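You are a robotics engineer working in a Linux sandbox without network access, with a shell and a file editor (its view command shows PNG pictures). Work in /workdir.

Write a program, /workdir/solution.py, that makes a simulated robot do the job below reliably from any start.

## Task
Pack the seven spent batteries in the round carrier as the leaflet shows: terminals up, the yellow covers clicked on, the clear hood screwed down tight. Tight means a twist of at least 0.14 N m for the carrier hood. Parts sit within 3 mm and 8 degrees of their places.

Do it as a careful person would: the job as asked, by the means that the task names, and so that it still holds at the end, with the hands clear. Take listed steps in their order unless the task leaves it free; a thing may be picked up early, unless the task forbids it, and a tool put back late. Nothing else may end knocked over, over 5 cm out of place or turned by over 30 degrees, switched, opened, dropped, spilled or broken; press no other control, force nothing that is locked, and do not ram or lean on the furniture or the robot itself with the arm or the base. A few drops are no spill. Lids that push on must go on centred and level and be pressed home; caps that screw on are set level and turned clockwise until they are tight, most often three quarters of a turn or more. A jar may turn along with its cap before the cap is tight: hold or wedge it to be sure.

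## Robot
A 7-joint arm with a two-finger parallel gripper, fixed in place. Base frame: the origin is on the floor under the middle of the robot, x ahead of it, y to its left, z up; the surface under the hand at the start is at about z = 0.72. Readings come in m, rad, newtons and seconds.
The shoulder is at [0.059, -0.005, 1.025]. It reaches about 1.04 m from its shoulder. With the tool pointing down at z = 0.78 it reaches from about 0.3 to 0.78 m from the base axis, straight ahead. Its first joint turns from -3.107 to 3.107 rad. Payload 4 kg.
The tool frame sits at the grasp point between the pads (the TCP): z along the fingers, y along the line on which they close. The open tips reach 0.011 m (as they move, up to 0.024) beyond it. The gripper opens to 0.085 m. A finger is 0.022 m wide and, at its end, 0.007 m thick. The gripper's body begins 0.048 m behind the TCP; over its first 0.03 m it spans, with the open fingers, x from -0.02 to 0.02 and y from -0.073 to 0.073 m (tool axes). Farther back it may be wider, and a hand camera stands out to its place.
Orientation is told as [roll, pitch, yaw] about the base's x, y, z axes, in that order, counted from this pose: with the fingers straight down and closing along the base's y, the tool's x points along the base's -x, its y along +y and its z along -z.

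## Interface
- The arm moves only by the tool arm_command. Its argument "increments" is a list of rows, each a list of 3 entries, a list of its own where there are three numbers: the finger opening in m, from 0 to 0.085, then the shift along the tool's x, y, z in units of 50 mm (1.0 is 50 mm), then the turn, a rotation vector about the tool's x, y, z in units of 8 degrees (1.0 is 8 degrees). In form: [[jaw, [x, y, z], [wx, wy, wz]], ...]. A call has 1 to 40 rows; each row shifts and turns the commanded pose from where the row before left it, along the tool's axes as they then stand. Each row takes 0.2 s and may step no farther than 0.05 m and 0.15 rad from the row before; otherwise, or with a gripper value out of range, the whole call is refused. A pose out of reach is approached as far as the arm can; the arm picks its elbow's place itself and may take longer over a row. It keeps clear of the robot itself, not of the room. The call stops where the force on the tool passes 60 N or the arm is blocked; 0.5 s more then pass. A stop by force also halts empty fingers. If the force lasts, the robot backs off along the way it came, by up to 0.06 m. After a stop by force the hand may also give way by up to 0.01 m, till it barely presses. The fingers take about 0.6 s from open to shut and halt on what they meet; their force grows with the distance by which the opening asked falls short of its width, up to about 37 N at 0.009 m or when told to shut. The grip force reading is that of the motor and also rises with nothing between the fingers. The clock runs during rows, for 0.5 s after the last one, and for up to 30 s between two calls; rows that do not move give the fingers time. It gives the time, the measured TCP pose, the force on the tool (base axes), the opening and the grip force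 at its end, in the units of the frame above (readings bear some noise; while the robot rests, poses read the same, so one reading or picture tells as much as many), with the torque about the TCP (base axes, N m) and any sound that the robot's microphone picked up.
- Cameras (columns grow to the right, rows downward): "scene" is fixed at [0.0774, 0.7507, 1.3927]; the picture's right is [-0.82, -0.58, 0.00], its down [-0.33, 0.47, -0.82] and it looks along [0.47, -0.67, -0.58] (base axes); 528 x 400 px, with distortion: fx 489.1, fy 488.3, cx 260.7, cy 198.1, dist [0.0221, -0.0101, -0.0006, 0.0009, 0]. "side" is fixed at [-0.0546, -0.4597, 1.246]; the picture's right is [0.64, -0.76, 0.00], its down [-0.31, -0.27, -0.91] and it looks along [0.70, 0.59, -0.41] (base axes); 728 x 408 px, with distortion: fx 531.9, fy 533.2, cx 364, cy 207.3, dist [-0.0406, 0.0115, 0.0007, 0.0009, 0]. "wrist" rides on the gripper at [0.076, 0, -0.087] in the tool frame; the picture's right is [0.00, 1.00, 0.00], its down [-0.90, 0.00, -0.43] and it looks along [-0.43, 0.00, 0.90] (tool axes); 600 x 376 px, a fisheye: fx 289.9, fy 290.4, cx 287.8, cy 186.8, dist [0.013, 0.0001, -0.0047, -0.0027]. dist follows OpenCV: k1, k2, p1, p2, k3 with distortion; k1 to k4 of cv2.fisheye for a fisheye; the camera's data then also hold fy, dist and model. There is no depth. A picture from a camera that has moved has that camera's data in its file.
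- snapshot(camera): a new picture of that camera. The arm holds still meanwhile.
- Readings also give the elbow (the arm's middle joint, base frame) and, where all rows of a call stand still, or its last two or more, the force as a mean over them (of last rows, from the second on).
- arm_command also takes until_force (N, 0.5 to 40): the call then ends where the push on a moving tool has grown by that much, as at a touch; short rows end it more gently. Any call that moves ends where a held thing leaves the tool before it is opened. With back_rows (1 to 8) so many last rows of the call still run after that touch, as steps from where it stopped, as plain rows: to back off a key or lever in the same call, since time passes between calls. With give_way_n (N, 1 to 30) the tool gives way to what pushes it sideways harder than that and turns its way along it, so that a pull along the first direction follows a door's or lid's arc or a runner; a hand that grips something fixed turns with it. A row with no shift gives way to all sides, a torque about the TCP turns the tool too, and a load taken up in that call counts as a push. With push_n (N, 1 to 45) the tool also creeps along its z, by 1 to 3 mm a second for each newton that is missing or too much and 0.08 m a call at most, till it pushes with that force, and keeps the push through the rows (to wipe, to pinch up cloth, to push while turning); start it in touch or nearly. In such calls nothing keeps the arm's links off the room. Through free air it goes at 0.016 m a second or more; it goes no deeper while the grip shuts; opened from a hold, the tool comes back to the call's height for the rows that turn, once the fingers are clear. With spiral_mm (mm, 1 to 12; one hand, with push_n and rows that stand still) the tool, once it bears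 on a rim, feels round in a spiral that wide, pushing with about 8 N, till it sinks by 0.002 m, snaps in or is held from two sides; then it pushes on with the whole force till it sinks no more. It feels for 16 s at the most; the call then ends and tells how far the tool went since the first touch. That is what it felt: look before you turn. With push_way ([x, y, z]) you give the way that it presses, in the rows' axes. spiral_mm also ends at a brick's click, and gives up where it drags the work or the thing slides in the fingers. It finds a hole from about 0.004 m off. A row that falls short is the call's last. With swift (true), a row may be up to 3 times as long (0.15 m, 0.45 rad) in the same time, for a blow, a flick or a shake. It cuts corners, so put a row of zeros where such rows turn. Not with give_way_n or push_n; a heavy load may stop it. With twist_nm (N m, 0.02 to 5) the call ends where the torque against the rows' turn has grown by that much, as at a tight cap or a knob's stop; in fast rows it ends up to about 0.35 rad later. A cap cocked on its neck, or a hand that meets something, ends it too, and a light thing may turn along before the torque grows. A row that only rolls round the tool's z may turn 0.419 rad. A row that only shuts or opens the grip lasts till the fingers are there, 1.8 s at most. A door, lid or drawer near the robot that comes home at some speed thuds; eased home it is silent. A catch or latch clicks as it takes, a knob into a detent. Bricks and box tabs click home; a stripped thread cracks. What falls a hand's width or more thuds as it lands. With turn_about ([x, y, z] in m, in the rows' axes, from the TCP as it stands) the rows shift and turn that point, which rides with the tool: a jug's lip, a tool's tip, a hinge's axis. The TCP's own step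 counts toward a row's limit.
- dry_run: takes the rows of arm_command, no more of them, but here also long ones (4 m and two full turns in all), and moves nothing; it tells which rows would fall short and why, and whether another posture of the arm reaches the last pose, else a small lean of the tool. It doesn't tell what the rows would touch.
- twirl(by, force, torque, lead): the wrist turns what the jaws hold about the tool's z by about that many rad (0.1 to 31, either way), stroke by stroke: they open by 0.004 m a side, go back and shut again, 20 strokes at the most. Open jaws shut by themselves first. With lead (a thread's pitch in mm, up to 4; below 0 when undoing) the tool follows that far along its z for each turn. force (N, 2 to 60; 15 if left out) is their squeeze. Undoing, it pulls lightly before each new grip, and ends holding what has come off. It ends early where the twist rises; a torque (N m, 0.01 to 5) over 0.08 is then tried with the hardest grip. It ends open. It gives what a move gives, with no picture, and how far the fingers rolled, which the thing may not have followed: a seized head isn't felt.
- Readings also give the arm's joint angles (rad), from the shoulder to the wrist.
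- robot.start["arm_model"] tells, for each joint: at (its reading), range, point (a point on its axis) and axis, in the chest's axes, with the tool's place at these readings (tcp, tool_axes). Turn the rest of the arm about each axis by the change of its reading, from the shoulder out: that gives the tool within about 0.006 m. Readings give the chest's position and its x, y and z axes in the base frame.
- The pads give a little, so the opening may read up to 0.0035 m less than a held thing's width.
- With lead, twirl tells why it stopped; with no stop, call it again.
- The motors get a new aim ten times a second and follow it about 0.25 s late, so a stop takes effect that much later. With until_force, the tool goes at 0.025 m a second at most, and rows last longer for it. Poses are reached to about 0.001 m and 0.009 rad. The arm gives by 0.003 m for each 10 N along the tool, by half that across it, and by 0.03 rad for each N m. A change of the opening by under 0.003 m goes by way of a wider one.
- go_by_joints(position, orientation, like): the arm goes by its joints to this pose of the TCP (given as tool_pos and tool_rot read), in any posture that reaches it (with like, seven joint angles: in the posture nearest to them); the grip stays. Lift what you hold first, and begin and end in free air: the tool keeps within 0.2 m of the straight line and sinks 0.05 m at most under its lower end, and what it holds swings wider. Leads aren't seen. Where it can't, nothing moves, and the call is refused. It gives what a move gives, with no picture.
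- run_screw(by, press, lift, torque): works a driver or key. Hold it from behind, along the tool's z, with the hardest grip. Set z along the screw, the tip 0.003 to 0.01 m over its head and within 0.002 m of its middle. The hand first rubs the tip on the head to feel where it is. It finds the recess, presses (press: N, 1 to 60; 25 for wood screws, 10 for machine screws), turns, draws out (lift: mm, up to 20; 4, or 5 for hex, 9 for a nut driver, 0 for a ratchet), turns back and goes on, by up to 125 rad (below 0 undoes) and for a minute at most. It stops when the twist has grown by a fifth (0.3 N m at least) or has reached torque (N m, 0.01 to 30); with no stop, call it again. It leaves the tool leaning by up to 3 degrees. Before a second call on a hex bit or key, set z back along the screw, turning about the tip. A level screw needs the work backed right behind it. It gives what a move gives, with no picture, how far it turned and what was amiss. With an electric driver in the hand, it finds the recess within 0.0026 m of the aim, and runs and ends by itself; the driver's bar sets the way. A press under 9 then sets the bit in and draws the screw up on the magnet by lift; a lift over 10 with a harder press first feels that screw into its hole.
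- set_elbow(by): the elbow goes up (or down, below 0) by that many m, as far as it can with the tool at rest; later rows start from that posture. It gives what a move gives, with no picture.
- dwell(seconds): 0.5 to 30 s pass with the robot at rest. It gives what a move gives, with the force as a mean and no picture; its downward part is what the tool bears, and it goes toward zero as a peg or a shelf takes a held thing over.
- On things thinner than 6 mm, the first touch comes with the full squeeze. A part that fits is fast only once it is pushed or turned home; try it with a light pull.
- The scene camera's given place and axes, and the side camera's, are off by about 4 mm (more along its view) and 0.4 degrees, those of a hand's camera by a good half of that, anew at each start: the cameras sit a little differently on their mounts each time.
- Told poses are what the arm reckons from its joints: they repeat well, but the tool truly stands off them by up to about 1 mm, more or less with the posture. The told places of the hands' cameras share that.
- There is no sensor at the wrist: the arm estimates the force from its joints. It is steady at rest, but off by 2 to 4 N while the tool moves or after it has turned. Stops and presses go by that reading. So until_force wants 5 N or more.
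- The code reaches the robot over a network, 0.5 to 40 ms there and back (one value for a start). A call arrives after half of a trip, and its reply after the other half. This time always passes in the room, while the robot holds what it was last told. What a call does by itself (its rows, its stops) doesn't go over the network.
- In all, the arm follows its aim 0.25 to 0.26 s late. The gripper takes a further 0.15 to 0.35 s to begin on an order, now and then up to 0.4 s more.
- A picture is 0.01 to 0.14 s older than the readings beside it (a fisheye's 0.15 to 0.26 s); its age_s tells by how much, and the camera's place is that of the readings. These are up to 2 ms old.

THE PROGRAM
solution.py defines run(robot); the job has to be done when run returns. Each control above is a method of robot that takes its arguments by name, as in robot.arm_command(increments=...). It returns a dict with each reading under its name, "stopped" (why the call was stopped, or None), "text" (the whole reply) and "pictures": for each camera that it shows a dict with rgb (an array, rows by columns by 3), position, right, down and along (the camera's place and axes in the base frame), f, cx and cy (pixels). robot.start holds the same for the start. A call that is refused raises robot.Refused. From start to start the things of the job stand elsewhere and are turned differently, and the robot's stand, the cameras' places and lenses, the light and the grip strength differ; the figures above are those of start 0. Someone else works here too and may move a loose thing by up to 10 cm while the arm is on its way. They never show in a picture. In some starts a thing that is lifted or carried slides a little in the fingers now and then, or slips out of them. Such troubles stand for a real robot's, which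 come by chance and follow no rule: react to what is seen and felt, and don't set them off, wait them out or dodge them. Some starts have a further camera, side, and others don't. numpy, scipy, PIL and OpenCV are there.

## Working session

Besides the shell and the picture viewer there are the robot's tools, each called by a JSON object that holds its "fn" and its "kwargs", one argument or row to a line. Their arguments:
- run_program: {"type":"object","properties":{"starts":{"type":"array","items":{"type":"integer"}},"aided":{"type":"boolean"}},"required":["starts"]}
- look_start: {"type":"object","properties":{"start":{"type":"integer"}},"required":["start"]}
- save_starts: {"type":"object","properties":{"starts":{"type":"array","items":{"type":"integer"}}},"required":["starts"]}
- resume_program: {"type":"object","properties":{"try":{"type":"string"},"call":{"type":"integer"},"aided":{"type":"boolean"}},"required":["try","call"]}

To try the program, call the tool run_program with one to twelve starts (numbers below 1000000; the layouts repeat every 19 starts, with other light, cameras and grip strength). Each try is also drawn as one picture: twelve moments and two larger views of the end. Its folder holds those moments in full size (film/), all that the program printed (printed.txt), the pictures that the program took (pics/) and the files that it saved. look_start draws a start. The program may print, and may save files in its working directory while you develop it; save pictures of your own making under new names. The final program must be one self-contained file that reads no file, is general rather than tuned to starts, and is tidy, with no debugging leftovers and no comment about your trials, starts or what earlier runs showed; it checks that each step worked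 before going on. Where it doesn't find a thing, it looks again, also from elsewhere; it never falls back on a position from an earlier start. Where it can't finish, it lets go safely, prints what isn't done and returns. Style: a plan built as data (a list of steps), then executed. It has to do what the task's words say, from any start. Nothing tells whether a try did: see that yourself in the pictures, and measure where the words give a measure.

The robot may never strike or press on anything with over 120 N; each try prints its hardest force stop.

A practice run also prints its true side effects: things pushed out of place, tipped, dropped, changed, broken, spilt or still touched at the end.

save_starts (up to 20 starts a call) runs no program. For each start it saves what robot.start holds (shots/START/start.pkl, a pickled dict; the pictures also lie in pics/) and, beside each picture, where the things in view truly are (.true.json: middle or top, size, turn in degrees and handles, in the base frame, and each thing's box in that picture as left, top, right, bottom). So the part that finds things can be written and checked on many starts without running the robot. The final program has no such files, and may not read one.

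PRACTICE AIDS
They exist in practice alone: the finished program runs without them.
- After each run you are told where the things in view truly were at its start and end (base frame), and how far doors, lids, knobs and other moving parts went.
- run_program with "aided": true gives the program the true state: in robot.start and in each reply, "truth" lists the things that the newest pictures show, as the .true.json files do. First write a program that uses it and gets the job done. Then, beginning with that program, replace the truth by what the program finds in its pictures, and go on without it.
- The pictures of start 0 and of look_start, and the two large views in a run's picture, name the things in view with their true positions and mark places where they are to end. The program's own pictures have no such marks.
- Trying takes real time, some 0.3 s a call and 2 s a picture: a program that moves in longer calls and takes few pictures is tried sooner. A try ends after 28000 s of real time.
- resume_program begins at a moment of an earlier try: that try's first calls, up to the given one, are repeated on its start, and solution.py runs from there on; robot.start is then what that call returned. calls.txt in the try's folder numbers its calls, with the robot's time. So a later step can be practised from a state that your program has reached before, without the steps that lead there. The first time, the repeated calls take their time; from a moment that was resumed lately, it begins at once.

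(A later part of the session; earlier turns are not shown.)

View /workdir/v/a.png

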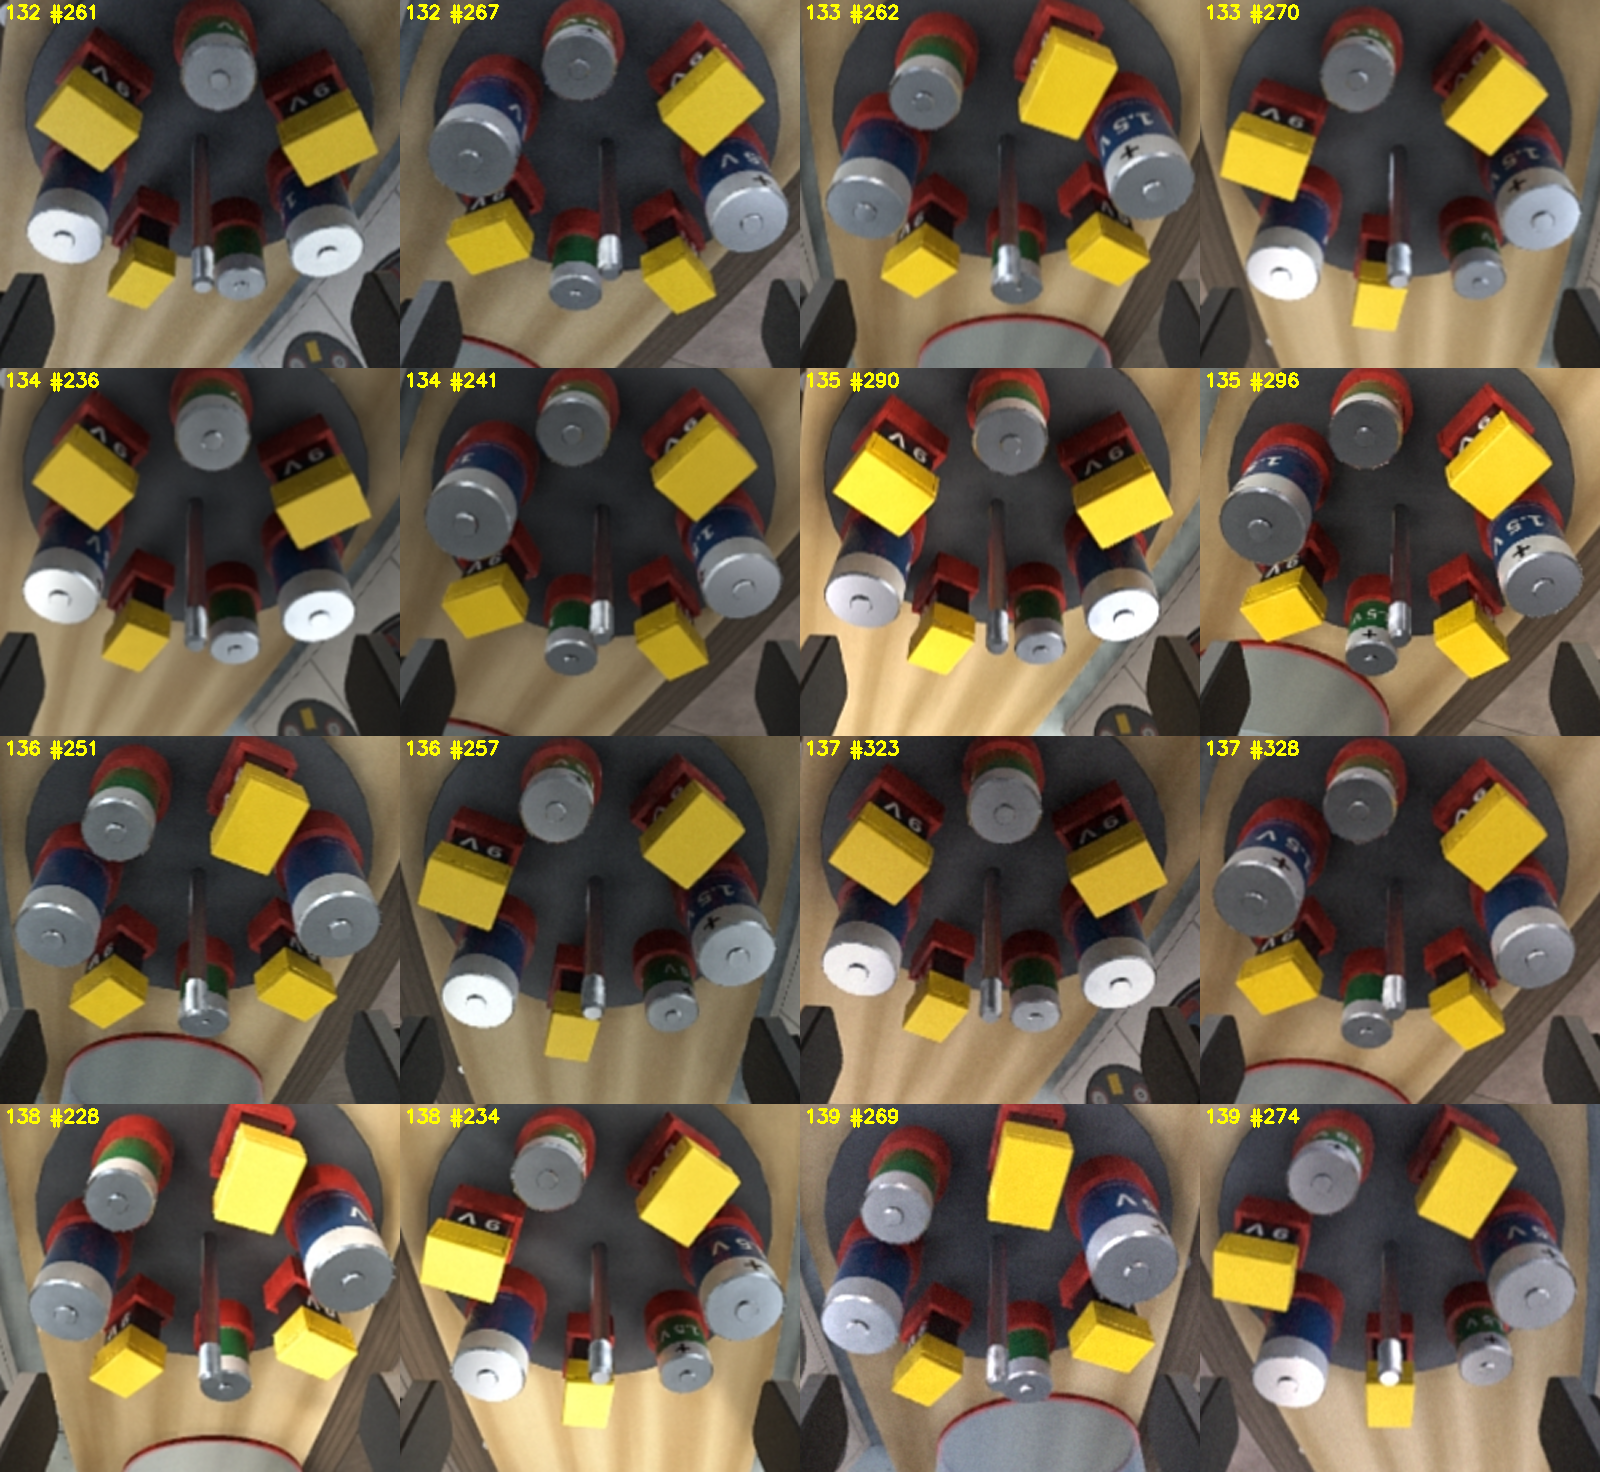

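```bash
cd /workdir/dev; cat m1_solids.py m2_view.py
```

```text
# ---------------------------------------------------------------- solids and the hand


class Solid:
    """A box, or a cylinder about z, given by the pose of its middle and its full size."""

    def __init__(self, frame, size, round_=False):
        self.frame, self.half, self.round = frame, np.asarray(size, float) / 2, round_

    def distance(self, points):
        local = np.abs((points - self.frame[:3, 3]) @ self.frame[:3, :3])
        over = local - self.half
        if self.round:
            over = np.stack([np.hypot(local[..., 0], local[..., 1]) - self.half[0], over[..., 2]], -1)
        return np.linalg.norm(np.maximum(over, 0), axis=-1) + np.minimum(over.max(-1), 0)

    def surface(self, spacing):
        axes = [np.linspace(-h, h, int(np.ceil(2 * h / spacing)) + 1) for h in self.half]
        points = grid(*axes)
        points = points[(np.abs(points) > self.half - 1e-9).any(1)]
        if self.round:
            radius = np.linalg.norm(points[:, :2], axis=1, keepdims=True) + 1e-12
            points[:, :2] *= np.abs(points[:, :2]).max(1, keepdims=True) / radius
        return apply(self.frame, points)

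    @cached_property
    def outline(self):
        return self.surface(self.half.max() / 2)


def box(x, y, z, round_=False, frame=np.eye(4)):
    """The solid that spans the given ranges of a frame."""
    spans = np.array([x, y, z], float)
    return Solid(frame @ pose(spans.mean(1)), np.abs(spans[:, 1] - spans[:, 0]), round_)


def tip_reach(opening):
    """How far the finger tips stand beyond the TCP; the fingers swing on links as they close."""
    return np.sqrt(0.0575 ** 2 - (opening / 2 - 0.0057) ** 2) - 0.033


def finger_solids(opening):
    tip, inner = tip_reach(opening), opening / 2
    sections = [
        (0.011, (inner, inner + 0.0075), (tip - 0.030, tip)),
        (0.0135, (inner, inner + 0.014), (tip - 0.042, tip - 0.030)),
        (0.0195, (inner + 0.001, inner + 0.031), (tip - 0.060, tip - 0.042)),
        (0.0195, (0.005, max(inner + 0.031, 0.063)), (-0.095, tip - 0.060)),
    ]
    return [box((-half, half), side * np.array(y), z) for half, y, z in sections for side in (1, -1)]


HAND_BODY = [
    box((-0.038, 0.038), (-0.043, 0.043), (-0.15, -0.070)),
    box((-0.047, 0.047), (-0.047, 0.047), (-0.35, -0.15), round_=True),
    box((0.040, 0.085), (-0.047, 0.047), (-0.185, -0.145)),
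    Solid(pose((0.083, 0, -0.100), spin(1, -0.445)), (0.034, 0.034, 0.032)),
]
HAND_BODY_POINTS = np.vstack([solid.surface(0.016) for solid in HAND_BODY])


@lru_cache(None)
def hand_points(opening):
    """Points on the hand's surface, in the tool frame."""
    solids = finger_solids(opening)
    return np.vstack([s.surface(0.006) for s in solids[:4]] + [s.surface(0.013) for s in solids[4:]]
                     + [HAND_BODY_POINTS])


def clearance(points, frames, solids, enough=0.03):
    """For each frame, how far the points that ride on it stay from the solids, up to enough."""
    cloud = apply(frames, points).astype(np.float32)
    nearest = np.full(cloud.shape[:-1], enough, np.float32)
    for solid in solids:
        extent = np.abs(solid.frame[:3, :3]) @ solid.half + enough
        near = cloud[..., 2] < solid.frame[2, 3] + extent[2]
        for axis in (0, 1):
            near &= np.abs(cloud[..., axis] - solid.frame[axis, 3]) < extent[axis]
        if near.any():
            nearest[near] = np.minimum(nearest[near], solid.distance(cloud[near]))
    return nearest.min(-1)


def part_solids(kind, frame):
    if kind != "hood":
        return [Solid(frame, SIZE[kind], kind in ROUND)]
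    radius = SIZE[kind][0] / 2
    return [box((-radius, radius), (-radius, radius), (-HOOD_DROP, -KNOB_HEIGHT / 2), True, frame),
            Solid(frame, (KNOB_FLATS, KNOB_FLATS, KNOB_HEIGHT), True)]


def socket_frame(index):
    """A socket's floor in the carrier's frame, with x pointing outwards."""
    rotation = spin(2, 2 * np.pi * index / len(SOCKETS))
    return pose(rotation[:, 0] * SOCKET_RING + FLOOR_Z * UP, rotation)


def carrier_solids(frame):
    solids = [box((-DISC_RADIUS, DISC_RADIUS), (-DISC_RADIUS, DISC_RADIUS), (0, FLOOR_Z), True, frame),
              box((-0.005, 0.005), (-0.005, 0.005), (0, POST_Z), True, frame)]
    for index, kind in enumerate(SOCKETS):
        x, y = SOCKET_INNER[kind][0] + SOCKET_WALL, SOCKET_INNER[kind][-1] + SOCKET_WALL
        solids.append(box((-x, x), (-y, y), (0, RIM_Z - FLOOR_Z), kind in ROUND, frame @ socket_frame(index)))
    return solids


def leaflet_solid(board):
    sheet = board @ pose((LEAFLET_FOOT, 0, -BOARD[2]), spin(1, LEAFLET_LEAN))
    return box((0, 0.02), (-LEAFLET_HALF_WIDTH, LEAFLET_HALF_WIDTH), (0, LEAFLET_LENGTH), frame=sheet)


def ground_solids(board):
    """The bench and the board; board is the middle of its top."""
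    x, y, thickness = BOARD[0] / 2, BOARD[1] / 2, BOARD[2]
    return [box((BENCH_FRONT, 1), (-2, 2), (-0.1, -thickness), frame=board),
            box((-x, x), (-y, y), (-0.1, 0), frame=board)]


def backdrop_solids(board):
    """The leaflet and all that stands behind it."""
    return [leaflet_solid(board), box((LEAFLET_BACK, 1), (-2, 2), (-0.1, 0.28), frame=board)]


# ---------------------------------------------------------------- the arm's postures


class Kinematics:
    """The arm as ball joint, elbow and ball joint: close enough to choose postures and paths."""

    SWIVELS = np.radians([0, -12, 12, -25, 25, -40, 40])

    def __init__(self, start):
        model = start["arm_model"]
        points = np.array(model["point"] + [model["tcp"]]) + start["chest position"]
        self.shoulder = np.array([points[0, 0], points[0, 1], points[1, 2]])
        self.links = np.linalg.norm(np.diff(points[1::2], axis=0), axis=1)
        self.low, self.high = np.array(model["range"]).T

    def forward(self, q):
        upper = spin(2, q[..., 0]) @ spin(1, q[..., 1])
        fore = upper @ spin(2, -q[..., 2]) @ spin(1, q[..., 3])
        hand = fore @ spin(2, -q[..., 4]) @ spin(1, q[..., 5]) @ spin(2, np.pi - q[..., 6])
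        position = self.shoulder + sum(length * link[..., 2] for length, link in zip(self.links, (upper, fore, hand)))
        return pose(position, hand)

    def postures(self, tools):
        """All postures (n, k, 7) for n tool poses, and how awkward each is (inf: it is none)."""
        a, b, c = self.links
        axis = (tools[:, :3, 3] - c * tools[:, :3, 2] - self.shoulder)[:, None]
        span = np.linalg.norm(axis, axis=-1, keepdims=True)
        axis = axis / span
        side = unit(np.cross(UP, axis))
        out = np.cross(axis, side) * np.cos(self.SWIVELS)[:, None] + side * np.sin(self.SWIVELS)[:, None]
        lift = np.arccos(np.clip((a * a + span ** 2 - b * b) / (2 * a * span), -1, 1))
        upper = axis * np.cos(lift) + out * np.sin(lift)
        fore = unit(axis * span - a * upper)
        ahead = np.where((upper * axis)[..., :2].sum(-1) < 0, -1.0, 1.0)
        q1 = np.arctan2(ahead * upper[..., 1], ahead * upper[..., 0])
        q2 = ahead * np.arccos(upper[..., 2])
        frame = spin(2, q1) @ spin(1, q2)
        fore = np.einsum("...ji,...j->...i", frame, fore)
        q3, q4 = -np.arctan2(fore[..., 1], fore[..., 0]), np.arccos(np.clip(fore[..., 2], -1, 1))
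        frame = frame @ spin(2, -q3) @ spin(1, q4)
        wrist = np.swapaxes(frame, -1, -2) @ tools[:, None, :3, :3] @ spin(2, np.pi)
        q5 = -np.arctan2(wrist[..., 1, 2], wrist[..., 0, 2])
        q6 = np.arccos(np.clip(wrist[..., 2, 2], -1, 1))
        q7 = -np.arctan2(wrist[..., 2, 1], -wrist[..., 2, 0])
        q = np.concatenate([np.stack([q1, q2, q3, q4, q5, q6, q7], -1),
                            np.stack([q1, q2, q3, q4, wrap(q5 + np.pi), -q6, wrap(q7 + np.pi)], -1)], 1)
        room = np.minimum(q - self.low, self.high - q)
        awkward = (np.tile(np.abs(self.SWIVELS), 2) + 0.3 * np.abs(q[..., 2]) + 0.5 * np.abs(q[..., 4])
                   + 3 * np.maximum(0.45 - room, 0).sum(-1) + 2 * np.maximum(0.3 - np.abs(q[..., 5]), 0))
        return q, np.where((room.min(-1) > 0.12) & (span[..., 0] < a + b - 0.007), awkward, np.inf)

    def best(self, tools, near=None):
        """The handiest posture for each tool pose and its cost, with the way from near counted."""
        q, cost = self.postures(tools)
        if near is not None:
            cost = cost + 0.3 * np.abs(q - near).max(-1)
        choice = np.arange(len(q)), cost.argmin(1)
        return q[choice], cost[choice]

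    def nearest(self, tool, near):
        q = self.postures(tool[None])[0][0]
        return q[np.abs(q - near).sum(-1).argmin()]

    def drawn_in(self, tools, height=0.0, pull=0.0):
        """The tool poses raised to a height and drawn towards the base as far as asked or needed."""
        tools = shifted(tools, np.maximum(height - tools[:, 2, 3], 0)[:, None] * UP)
        wrist = tools[:, :3, 3] - self.links[2] * tools[:, :3, 2] - self.shoulder
        radius = np.linalg.norm(wrist[:, :2], axis=1)
        reach = np.sqrt(np.maximum((self.links[:2].sum() - 0.0075) ** 2 - wrist[:, 2] ** 2, 0.01))
        excess = np.maximum(radius - np.minimum(reach, radius.max() - pull), 0)
        return shifted(tools, -(excess / radius)[:, None] * wrist * [1, 1, 0])


# ---------------------------------------------------------------- pictures

NONE, RED, YELLOW, BLUE, GREEN, BLACK, SILVER, WOOD = range(8)
WOOD_RGB = np.array([170.0, 138.0, 99.0])       # the board in a balanced picture


def ramp(value, zero, one):
    return np.clip((value - zero) / (one - zero), 0, 1)


def colour_classes(rgb):
    """How much each pixel of a balanced picture looks like each of the kit's colours."""
    r, g, b = np.log(np.moveaxis(rgb, -1, 0) + np.float32(4))
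    light = np.maximum(np.maximum(r, g), b) - np.log(np.float32(174))
    r, b = r - g, b - g
    red = ramp(r, 0.35, 0.7) * ramp(b, -0.6, -0.35)
    yellow = ramp(b, -0.5, -0.85) * ramp(r, -0.15, 0) * ramp(r, 0.55, 0.4) * ramp(light, -1.7, -1.3)
    blue = ramp(b - r - 0.25 * ramp(light, -0.9, -0.4), -0.2, 0.08)
    green = ramp(np.maximum(r, b), 0.04, -0.12) * ramp(r + b, -0.1, -0.3)
    blue *= 1 - green
    black = ramp(light - 0.45 * ramp(b - r, -0.3, -0.1), -0.4, -1.4) * (1 - np.maximum(green, red)) * (1 - yellow)
    black *= ramp(b - r, 0.35, 0.15)
    silver = ramp(np.hypot(r, b), 0.25, 0.12) * ramp(light, -1.0, -0.6)
    wood = ramp(np.hypot(r - 0.2, b + 0.33), 0.2, 0.1) * ramp(light, -0.5, -0.25)
    return np.stack([np.zeros_like(red), red, yellow, blue, green, black, silver, wood])


def sample(image, pixels):
    pixels = np.asarray(pixels, np.float32)
    rows = pixels.reshape(-1, pixels.shape[-2], 2)
    return cv2.remap(image, rows, None, cv2.INTER_LINEAR).reshape(pixels.shape[:-1] + image.shape[2:])


@dataclass
class Camera:
    """What is learnt about the hand camera: how it sits on its mount, and its colour balance."""

    mount: np.ndarray = field(default_factory=lambda: np.eye(4))
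    gain: np.ndarray = field(default_factory=lambda: np.ones(3))


class View:
    """One picture of the hand camera, with the hand's own outline masked."""

    def __init__(self, picture, tool, opening, camera):
        self.rgb, self.tool, self.camera = picture["rgb"], tool, camera
        axes = Rotation.from_matrix(np.column_stack([picture[key] for key in ("right", "down", "along")]))
        self.told = pose(picture["position"], axes.as_matrix())
        self.focal = np.float32([picture["f"], picture["fy"]])
        self.centre = np.float32([picture["cx"], picture["cy"]])
        self.distortion = np.float32(picture["dist"])
        self.cache = self.cached_gain = None
        self.clear = np.zeros(self.rgb.shape[:2], np.uint8)
        cv2.circle(self.clear, self.centre.astype(int).tolist(), int(1.02 * self.focal[0]), 1, -1)
        self.clear = self.without(finger_solids(opening), tool)
        self.clear[:4] = self.clear[-4:] = self.clear[:, :4] = self.clear[:, -4:] = 0

    @property
    def frame(self):
        return self.told @ self.camera.mount

    def distance(self, frame):
        return gap(self.told, frame)

    def lens(self, local):
        """The pixels of points in the camera's frame."""
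        radius = np.hypot(local[..., 0], local[..., 1]) + 1e-9
        angle = np.arctan2(radius, local[..., 2])
        square, k = np.minimum(angle, 1.2) ** 2, self.distortion
        stretch = angle * (1 + square * (k[0] + square * (k[1] + square * (k[2] + square * k[3])))) / radius
        return local[..., :2] * stretch[..., None] * self.focal + self.centre

    def project(self, points):
        frame = self.frame
        return self.lens((points - frame[:3, 3]) @ frame[:3, :3])

    def without(self, solids, frame=np.eye(4)):
        """The mask of the pixels that neither the hand nor one of the solids covers."""
        mask = self.clear.copy()
        for solid in solids:
            points = apply(frame, solid.outline)
            if ((points - self.told[:3, 3]) @ self.told[:3, 2]).max() > 0:
                hull = cv2.convexHull(np.int32(self.project(points).round()))
                cv2.fillConvexPoly(mask, hull, 0)
                cv2.polylines(mask, [hull], True, 0, 3)
        return mask

    def maps(self, level):
        """The balanced picture and its colour classes, one under the other, blurred to a level."""
        if self.cached_gain is not self.camera.gain:
            self.cache, self.cached_gain = {}, self.camera.gain
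        if level not in self.cache:
            balanced = cv2.GaussianBlur(self.rgb * np.float32(self.camera.gain), (0, 0), 0.6)
            classes = np.uint8(255 * colour_classes(balanced)).reshape(-1, balanced.shape[1])
            if level:
                balanced, classes = (cv2.GaussianBlur(image, (0, 0), 2.0 ** (level - 1))
                                     for image in (balanced, classes))
            self.cache[level] = balanced, classes
        return self.cache[level]

    def likeness(self, pixels, colours, level):
        """How much the pixels look like the colours given for them, from 0 to 1."""
        rows = np.stack([np.zeros_like(colours), colours], -1) * np.float32(len(self.rgb))
        return sample(self.maps(level)[1], pixels + rows) / np.float32(255)
```

```bash
cd /workdir/dev; cat m3_fit.py
```

```text
# ---------------------------------------------------------------- fitting shapes to pictures

# Edges carry a point, a step along them, the normals and colours of the faces to their left and
# right, and their weight as a crease. Spots are samples of faces: point, area vector and colour.
Shape = namedtuple("Shape", "points steps normals colours creases spots areas spot_colours")
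RANDOM = np.random.default_rng(0)


def polygon(radius, corners=24, centre=(0, 0)):
    angles = 2 * np.pi * np.arange(corners) / corners
    return centre + radius * np.column_stack([np.cos(angles), np.sin(angles)])


def rectangle(half_x, half_y):
    return np.array([(1, -1), (1, 1), (-1, 1), (-1, -1)]) * [half_x, half_y]


def along(start, end, spacing):
    count = max(1, round(np.linalg.norm(end - start) / spacing))
    return [(start + (end - start) * (i + 0.5) / count, (end - start) / count) for i in range(count)]


def sides_of(outline, z):
    corners = np.column_stack([outline, np.full(len(outline), z)])
    return list(zip(corners, np.roll(corners, -1, 0)))


def marking(outline, z, left, right=NONE, normal=UP, spacing=0.005, weight=1.0):
    """The edges of an outline that is drawn on a level face."""
    return [(point, step, (normal, normal), (left, right), weight)
            for start, end in sides_of(outline, z) for point, step in along(start, end, spacing)], []


def prism(outline, levels, colours, ends, spacing=0.005):
    """The edges and spots of an upright prism; colours are given by band, or by band and side."""
    count, edges, spots = len(outline), [], []
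    colours = np.broadcast_to(np.reshape(colours, (len(levels) - 1, -1)), (len(levels) - 1, count))
    middle = outline.mean(0)
    for side, (start, end) in enumerate(sides_of(outline, 0.0)):
        normal = unit(np.cross(end - start, UP))
        before = unit(np.cross(start - np.append(outline[side - 1], 0), UP))
        faces = [(-UP, ends[0])] + [(normal, colour) for colour in colours[:, side]] + [(UP, ends[1])]
        for z, below, above in zip(levels, faces, faces[1:]):
            weight = 1.0 if below[1] != above[1] else 0.4 * (z in (levels[0], levels[-1]))
            edges += [(point + z * UP, step, (above[0], below[0]), (above[1], below[1]), weight)
                      for point, step in along(start, end, spacing) if weight]
        for band, (low, high) in enumerate(zip(levels, levels[1:])):
            pair = colours[band, side - 1], colours[band, side]
            for rise, step in along(low * UP, high * UP, 1.5 * spacing):
                edges.append((start + rise, step, (before, normal), pair, 0.4 * (count <= 8)))
                spots += [(point + rise, np.cross(width, step), pair[1])
                          for point, width in along(start, end, 1.5 * spacing)]
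        for point, width in along(start, end, 1.5 * spacing):
            spoke = point - np.append(middle, 0)
            for z, normal, colour in (levels[0], -UP, ends[0]), (levels[-1], UP, ends[1]):
                spots.append((point - 0.3 * spoke + z * UP, normal * np.cross(spoke, width)[2] / 2, colour))
    return edges, spots


def shape_of(*pieces):
    edges = [edge for piece in pieces for edge in piece[0]]
    spots = [spot for piece in pieces for spot in piece[1] if spot[2] != NONE]
    return Shape(*(np.array(column, np.float32) for rows in (edges, spots) for column in zip(*rows)))


def cell_shape(kind, colour):
    radius, _, half = np.array(SIZE[kind]) / 2
    shoulder = half - 0.002
    levels = -half, shoulder - 0.42 * half, shoulder
    return shape_of(prism(polygon(radius), levels, (colour, SILVER), (SILVER, SILVER)))


def block_shape():
    x, y, half = np.array(SIZE["block"]) / 2 - (0.0004, 0.0005, 0.0002)     # less its rounded edges
    shoulder = half - 0.003
    terminals = [marking(polygon(0.0033, 10, (side * 0.0064, 0)), half - 0.0002, SILVER, BLACK) for side in (1, -1)]
    return shape_of(prism(rectangle(x, y), (-half, shoulder - 0.009, shoulder),
                          [(BLACK,) * 4, (BLACK, SILVER) * 2], (BLACK, BLACK), 0.0035), *terminals)


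def cover_shape():
    x, y, half = np.array(SIZE["cover"]) / 2
    return shape_of(prism(rectangle(x, y), (-half, half), YELLOW, (YELLOW, YELLOW), 0.0035))


def hood_shape():
    radius, half = SIZE["hood"][0] / 2, KNOB_HEIGHT / 2
    knob = polygon(KNOB_FLATS / 2 / np.cos(np.pi / 8), 8)
    wall = prism(polygon(radius, 36), (-HOOD_DROP, HOOD_WALL - HOOD_DROP), NONE, (NONE, NONE), 0.015)
    return shape_of(prism(knob, (-half, half), RED, (RED, RED), 0.0035), wall)


def socket_outline(index, half):
    outline = polygon(half[0], 18) if SOCKETS[index] in ROUND else rectangle(*half[:2])
    return apply(socket_frame(index), np.column_stack([outline, np.zeros(len(outline))]))[:, :2]


def carrier_shape():
    rims = [marking(socket_outline(index, np.add(SOCKET_INNER[kind], wall))[::sense], RIM_Z, RED, spacing=0.006)
            for index, kind in enumerate(SOCKETS) for wall, sense in ((SOCKET_WALL, 1), (0, -1))]
    return shape_of(*rims, prism(polygon(DISC_RADIUS, 60), (0, 0.008), BLACK, (NONE, BLACK), 0.01))


def packed_shape():
    """What shows of the packed carrier through the hood: the covers and the tops of the cells."""
    pieces = []
    for index, kind in enumerate(SOCKETS):
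        top = FLOOR_Z + SIZE[kind][2]
        if kind in CELLS:
            pieces.append(marking(socket_outline(index, np.array(SIZE[kind]) / 2), top - 0.002, NONE))
        else:
            levels = top + COVER_TOP - np.array([SIZE["cover"][2], 0])
            pieces.append(prism(socket_outline(index, np.array(SIZE["cover"]) / 2), levels, YELLOW, (YELLOW, YELLOW)))
    return shape_of(*pieces)


SHAPES = {
    "large": cell_shape("large", BLUE),
    "medium": cell_shape("medium", GREEN),
    "block": block_shape(),
    "cover": cover_shape(),
    "hood": hood_shape(),
    "carrier": carrier_shape(),
    "packed": packed_shape(),
    "board": shape_of(prism(rectangle(BOARD[0] / 2, BOARD[1] / 2), (-BOARD[2], 0), NONE, (NONE, WOOD), 0.012)),
}

# From coarse to fine: the blur, and the weights of contrast, colour change and face colour.
STAGES = ((0.003, (0.40, 0.30, 0.30)), (0.0012, (0.60, 0.20, 0.20)), (0.0, (0.80, 0.12, 0.08)))
# For a part's top face: the ratio of dark to light above which it is plain, and the worth of its being patchy.
PATCHY = {"block": (0.6, 0.5), "cover": (0.7, -0.5)}


def leftward(steps):
    return unit(steps[..., ::-1] * np.float32([1, -1]))


def evidence(view, mask, shape, frames, blur):
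    """For each frame and each of three cues: its sum, the weight in view and the whole weight."""
    local = (inverse(view.frame) @ frames).astype(np.float32)
    eye = inverse(local)[:, :3, 3].astype(np.float32)
    pixel = np.linalg.norm(eye[0]) / view.focal[0]
    level = int(np.clip(np.round(np.log2(max(blur / pixel, 1))), 0, 2))

    facing = np.einsum("fk,esk->fes", eye, shape.normals) > (shape.points[:, None] * shape.normals).sum(-1)
    weight = np.where(facing.all(-1), shape.creases, facing.any(-1))
    used = weight.any(0)
    facing, colours, points = facing[:, used], shape.colours[used], shape.points[used]
    pixels = view.lens(apply(local, points))
    steps = 10 * (view.lens(apply(local, points + 0.1 * shape.steps[used])) - pixels)
    weight = weight[:, used] * length(steps)
    reach = np.float32(2 ** level)
    sides = [pixels + sense * reach * leftward(steps) for sense in (1, -1)]
    ends = [pixels + sense * reach * unit(steps) for sense in (1, -1)]
    left, right, ahead, behind = (sample(view.maps(level)[0], place) for place in sides + ends)
    contrast = np.maximum(length(left - right) - 0.8 * length(ahead - behind), 0)
    if blur:
        contrast = (contrast / (0.05 * length(left + right) + 4)) ** 2
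    else:
        contrast /= 0.1 * length(left + right) + 10
    change = coloured = 0
    for face in (0, 1):
        own = facing[..., face] & (colours[:, face] != NONE) & ~(facing.all(-1) & (colours[:, 0] == colours[:, 1]))
        inside, outside = (view.likeness(side, colours[:, face], level) for side in (sides[face], sides[1 - face]))
        change, coloured = change + own * (inside - outside), coloured + own
    seen = sample(mask, pixels)

    sight = eye[:, None] - shape.spots
    area = np.maximum((sight * shape.areas).sum(-1), 0) / length(sight) ** 3
    spots = view.lens(apply(local, shape.spots))
    cues = ((contrast / (contrast + 1), weight, seen),
            (change / np.maximum(coloured, 1), weight * (coloured > 0), seen),
            (view.likeness(spots, shape.spot_colours, level), area * pixel, sample(mask, spots)))
    return np.array([[(value * share * shown).sum(-1), (share * shown).sum(-1), share.sum(-1)]
                     for value, share, shown in cues])


class Match:
    """Compares a shape with some views; each view comes with the mask of what it shows."""

    def __init__(self, kind, sights):
        self.kind, self.sights = kind, sights

    def sums(self, frames, stage):
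        return sum(evidence(view, mask, SHAPES[self.kind], frames, STAGES[stage][0]) for view, mask in self.sights)

    def score(self, frames, stage):
        total, seen, whole = np.moveaxis(self.sums(frames, stage), 1, 0)
        return np.array(STAGES[stage][1]) @ (total / (0.95 * seen + 0.05 * whole + 1e-12))

    def quality(self, frame):
        return float(self.score(frame[None], 1)[0])

    def merit(self, frame):
        """The quality, with the evidence for which end is which: terminals and hollows make a face patchy."""
        if self.kind not in PATCHY:
            return self.quality(frame)
        face = apply(frame, grid(np.linspace(-0.7, 0.7, 9), np.linspace(-0.7, 0.7, 7), [0.95]) * SIZE[self.kind] / 2)
        (even, worth), total, weight = PATCHY[self.kind], 0.0, 2.0
        for view, mask in self.sights:
            pixels, facing = view.project(face), unit((view.told - frame)[:3, 3]) @ frame[:3, 2]
            if facing > 0.3 and sample(mask, pixels).all():
                dark, light = np.percentile(sample(view.maps(0)[0], pixels).sum(1), (10, 90))
                share = facing ** 2 / view.distance(frame)
                total, weight = total + share * (even - dark / (light + 1e-6)), weight + share
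        return self.quality(frame) + worth * total / weight

    def prominence(self, frame):
        """How many times better the shape matches in this pose than a little beside it."""
        beside = shifted(frame, np.column_stack([polygon(0.008, 12), np.zeros(12)]))
        return self.quality(frame) / max(np.median(self.score(beside, 1)), 0.005)

    def shown(self, frame):
        """The share of the shape's outline that is in view."""
        _, seen, whole = self.sums(frame[None], 1)[0, :, 0]
        return float(seen / (whole + 1e-12))

    def refine(self, seed, spread, stages=(0, 0, 1, 1, 1, 2, 2, 2), settle=None, axes=np.eye(3), stiffness=0.0):
        """Search round the seed, with the given spread of shifts along and turns about the axes."""
        spread = np.array(spread)
        free = np.flatnonzero(spread)

        def frames_at(draws):
            moves = np.zeros((len(draws), 6))
            moves[:, free] = draws * spread[free]
            frames = pose(seed[:3, 3] + moves[:, :3] @ axes.T, turn(moves[:, 3:] @ axes.T) @ seed[:3, :3])
            return settle(frames) if settle else frames

        count = 16 * len(free)
        shares = np.log(count // 5 + 1) - np.log(np.arange(1, count // 5 + 1))
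        shares /= shares.sum()
        mean, scatter = np.zeros(len(free)), np.eye(len(free))
        for stage in stages:
            draws = RANDOM.multivariate_normal(mean, scatter, count)
            draws[0] = mean
            scores = self.score(frames_at(draws), stage) - stiffness * np.log1p(draws ** 2).sum(1)
            best = draws[np.argsort(-scores)[:len(shares)]]
            scatter = 0.2 * scatter + 0.8 * (shares * (best - mean).T) @ (best - mean)
            mean = shares @ best
        return frames_at(mean[None])[0]


def rim_edges(view, carrier, reach):
    """Where the picture shows the sockets' rims: model points, pixels and the normals there."""
    shape = SHAPES["carrier"]
    rims = shape.colours[:, 0] == RED
    points = shape.points[rims]
    pixels = view.project(apply(carrier, points))
    normals = leftward(view.project(apply(carrier, points + 0.1 * shape.steps[rims])) - pixels)
    offsets = np.arange(-reach - 0.75, reach + 0.8, 0.25)
    red = cv2.GaussianBlur(np.float32(view.rgb[..., 0]), (0, 0), 0.6)
    profile = sample(red, pixels[:, None] + offsets[:, None] * normals[:, None])
    slope = profile[:, 4:] - profile[:, :-4]
    peak = slope[:, 1:-1].argmax(1) + 1
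    before, at, after = (slope[np.arange(len(peak)), peak + shift] for shift in (-1, 0, 1))
    found = offsets[peak + 2] + 0.125 * (before - after) / np.minimum(before - 2 * at + after, -1e-6)
    good = (at >= np.maximum(before, after)) & (at > 6) & (sample(view.clear, pixels) > 0)
    return points[good], (pixels + found[:, None] * normals)[good], normals[good]


def calibrate(views, rough):
    """Fit the camera's mount and the carrier to views from all round; gives the carrier and the miss in pixels."""
    seen_at = [Match("carrier", [(view, view.clear)]).refine(rough, (0.004, 0.004, 0.002, 0, 0, 0.03))
               for view in views]
    spreads = np.r_[[0.003] * 3, [0.005] * 3, 0.05, 0.05, 0.002, 0.2, [0.0004] * 3 * len(views)]
    fit, first = np.zeros(len(spreads)), pose(np.append(rough[:2, 3], BENCH_Z + BOARD[2]), rough[:3, :3])

    def unpack(scaled):
        values = scaled * spreads
        carrier = pose(first[:3, 3] + values[6:9], spin(2, heading(first) + values[9]))
        return pose(values[:3], turn(values[3:6])), carrier, shifted(carrier, values[10:].reshape(-1, 3))

    def misses(scaled, edges):
        mount, _, carriers = unpack(scaled)
        offsets = [(view.lens(apply(inverse(view.told @ mount) @ frame, points)) - pixels) * normals
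                   for view, frame, (points, pixels, normals) in zip(views, carriers, edges)]
        return np.append(np.vstack(offsets).sum(1), scaled)

    for reach in (2.0, 1.5):
        edges = [rim_edges(view, frame, reach) for view, frame in zip(views, seen_at)]
        fit = least_squares(misses, fit, args=(edges,), loss="soft_l1", f_scale=0.5, max_nfev=12).x
        views[0].camera.mount, carrier, seen_at = unpack(fit)
    return carrier, float(np.median(np.abs(misses(fit, edges))))


def fit_hold(kind, hold, view):
    """How a part sits in the fingers: about as it was gripped, unless the view shows it slid or reversed."""
    match, seed, axes = Match(kind, [(view, view.clear)]), view.tool @ hold, view.tool[:3, :3]
    close = partial(match.refine, spread=(0.001, 0.0006, 0.0004, 0, 0.02, 0), stages=(1, 1, 2, 2, 2, 2), axes=axes,
                    stiffness=0.01)
    slid = partial(match.refine, spread=(0.004, 0.001, 0.005, 0, 0.12, 0), axes=axes, stiffness=0.003)

    def best_near(start):
        frames = np.array([fit(start) for fit in (close, slid, slid, slid)])
        facing = np.abs((frames[:, :3, 2] * unit((view.told - frames)[:, :3, 3])).sum(1))
        end_on = (kind in SOCKETS) & (facing > 0.96)        # one face alone matches too easily
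        doubts = 4 * gap(frames, seed) + (0.02 + 0.3 * end_on) * [0, 1, 1, 1]
        best = (match.score(frames, 2) - doubts).argmax()
        return frames[best], match.merit(frames[best]) - doubts[best]

    frame, merit = best_near(seed)
    if kind in SOCKETS:
        rival, its_merit = best_near(reverse(seed))
        frame = rival if its_merit > merit + 0.05 else frame
    return inverse(view.tool) @ frame
```

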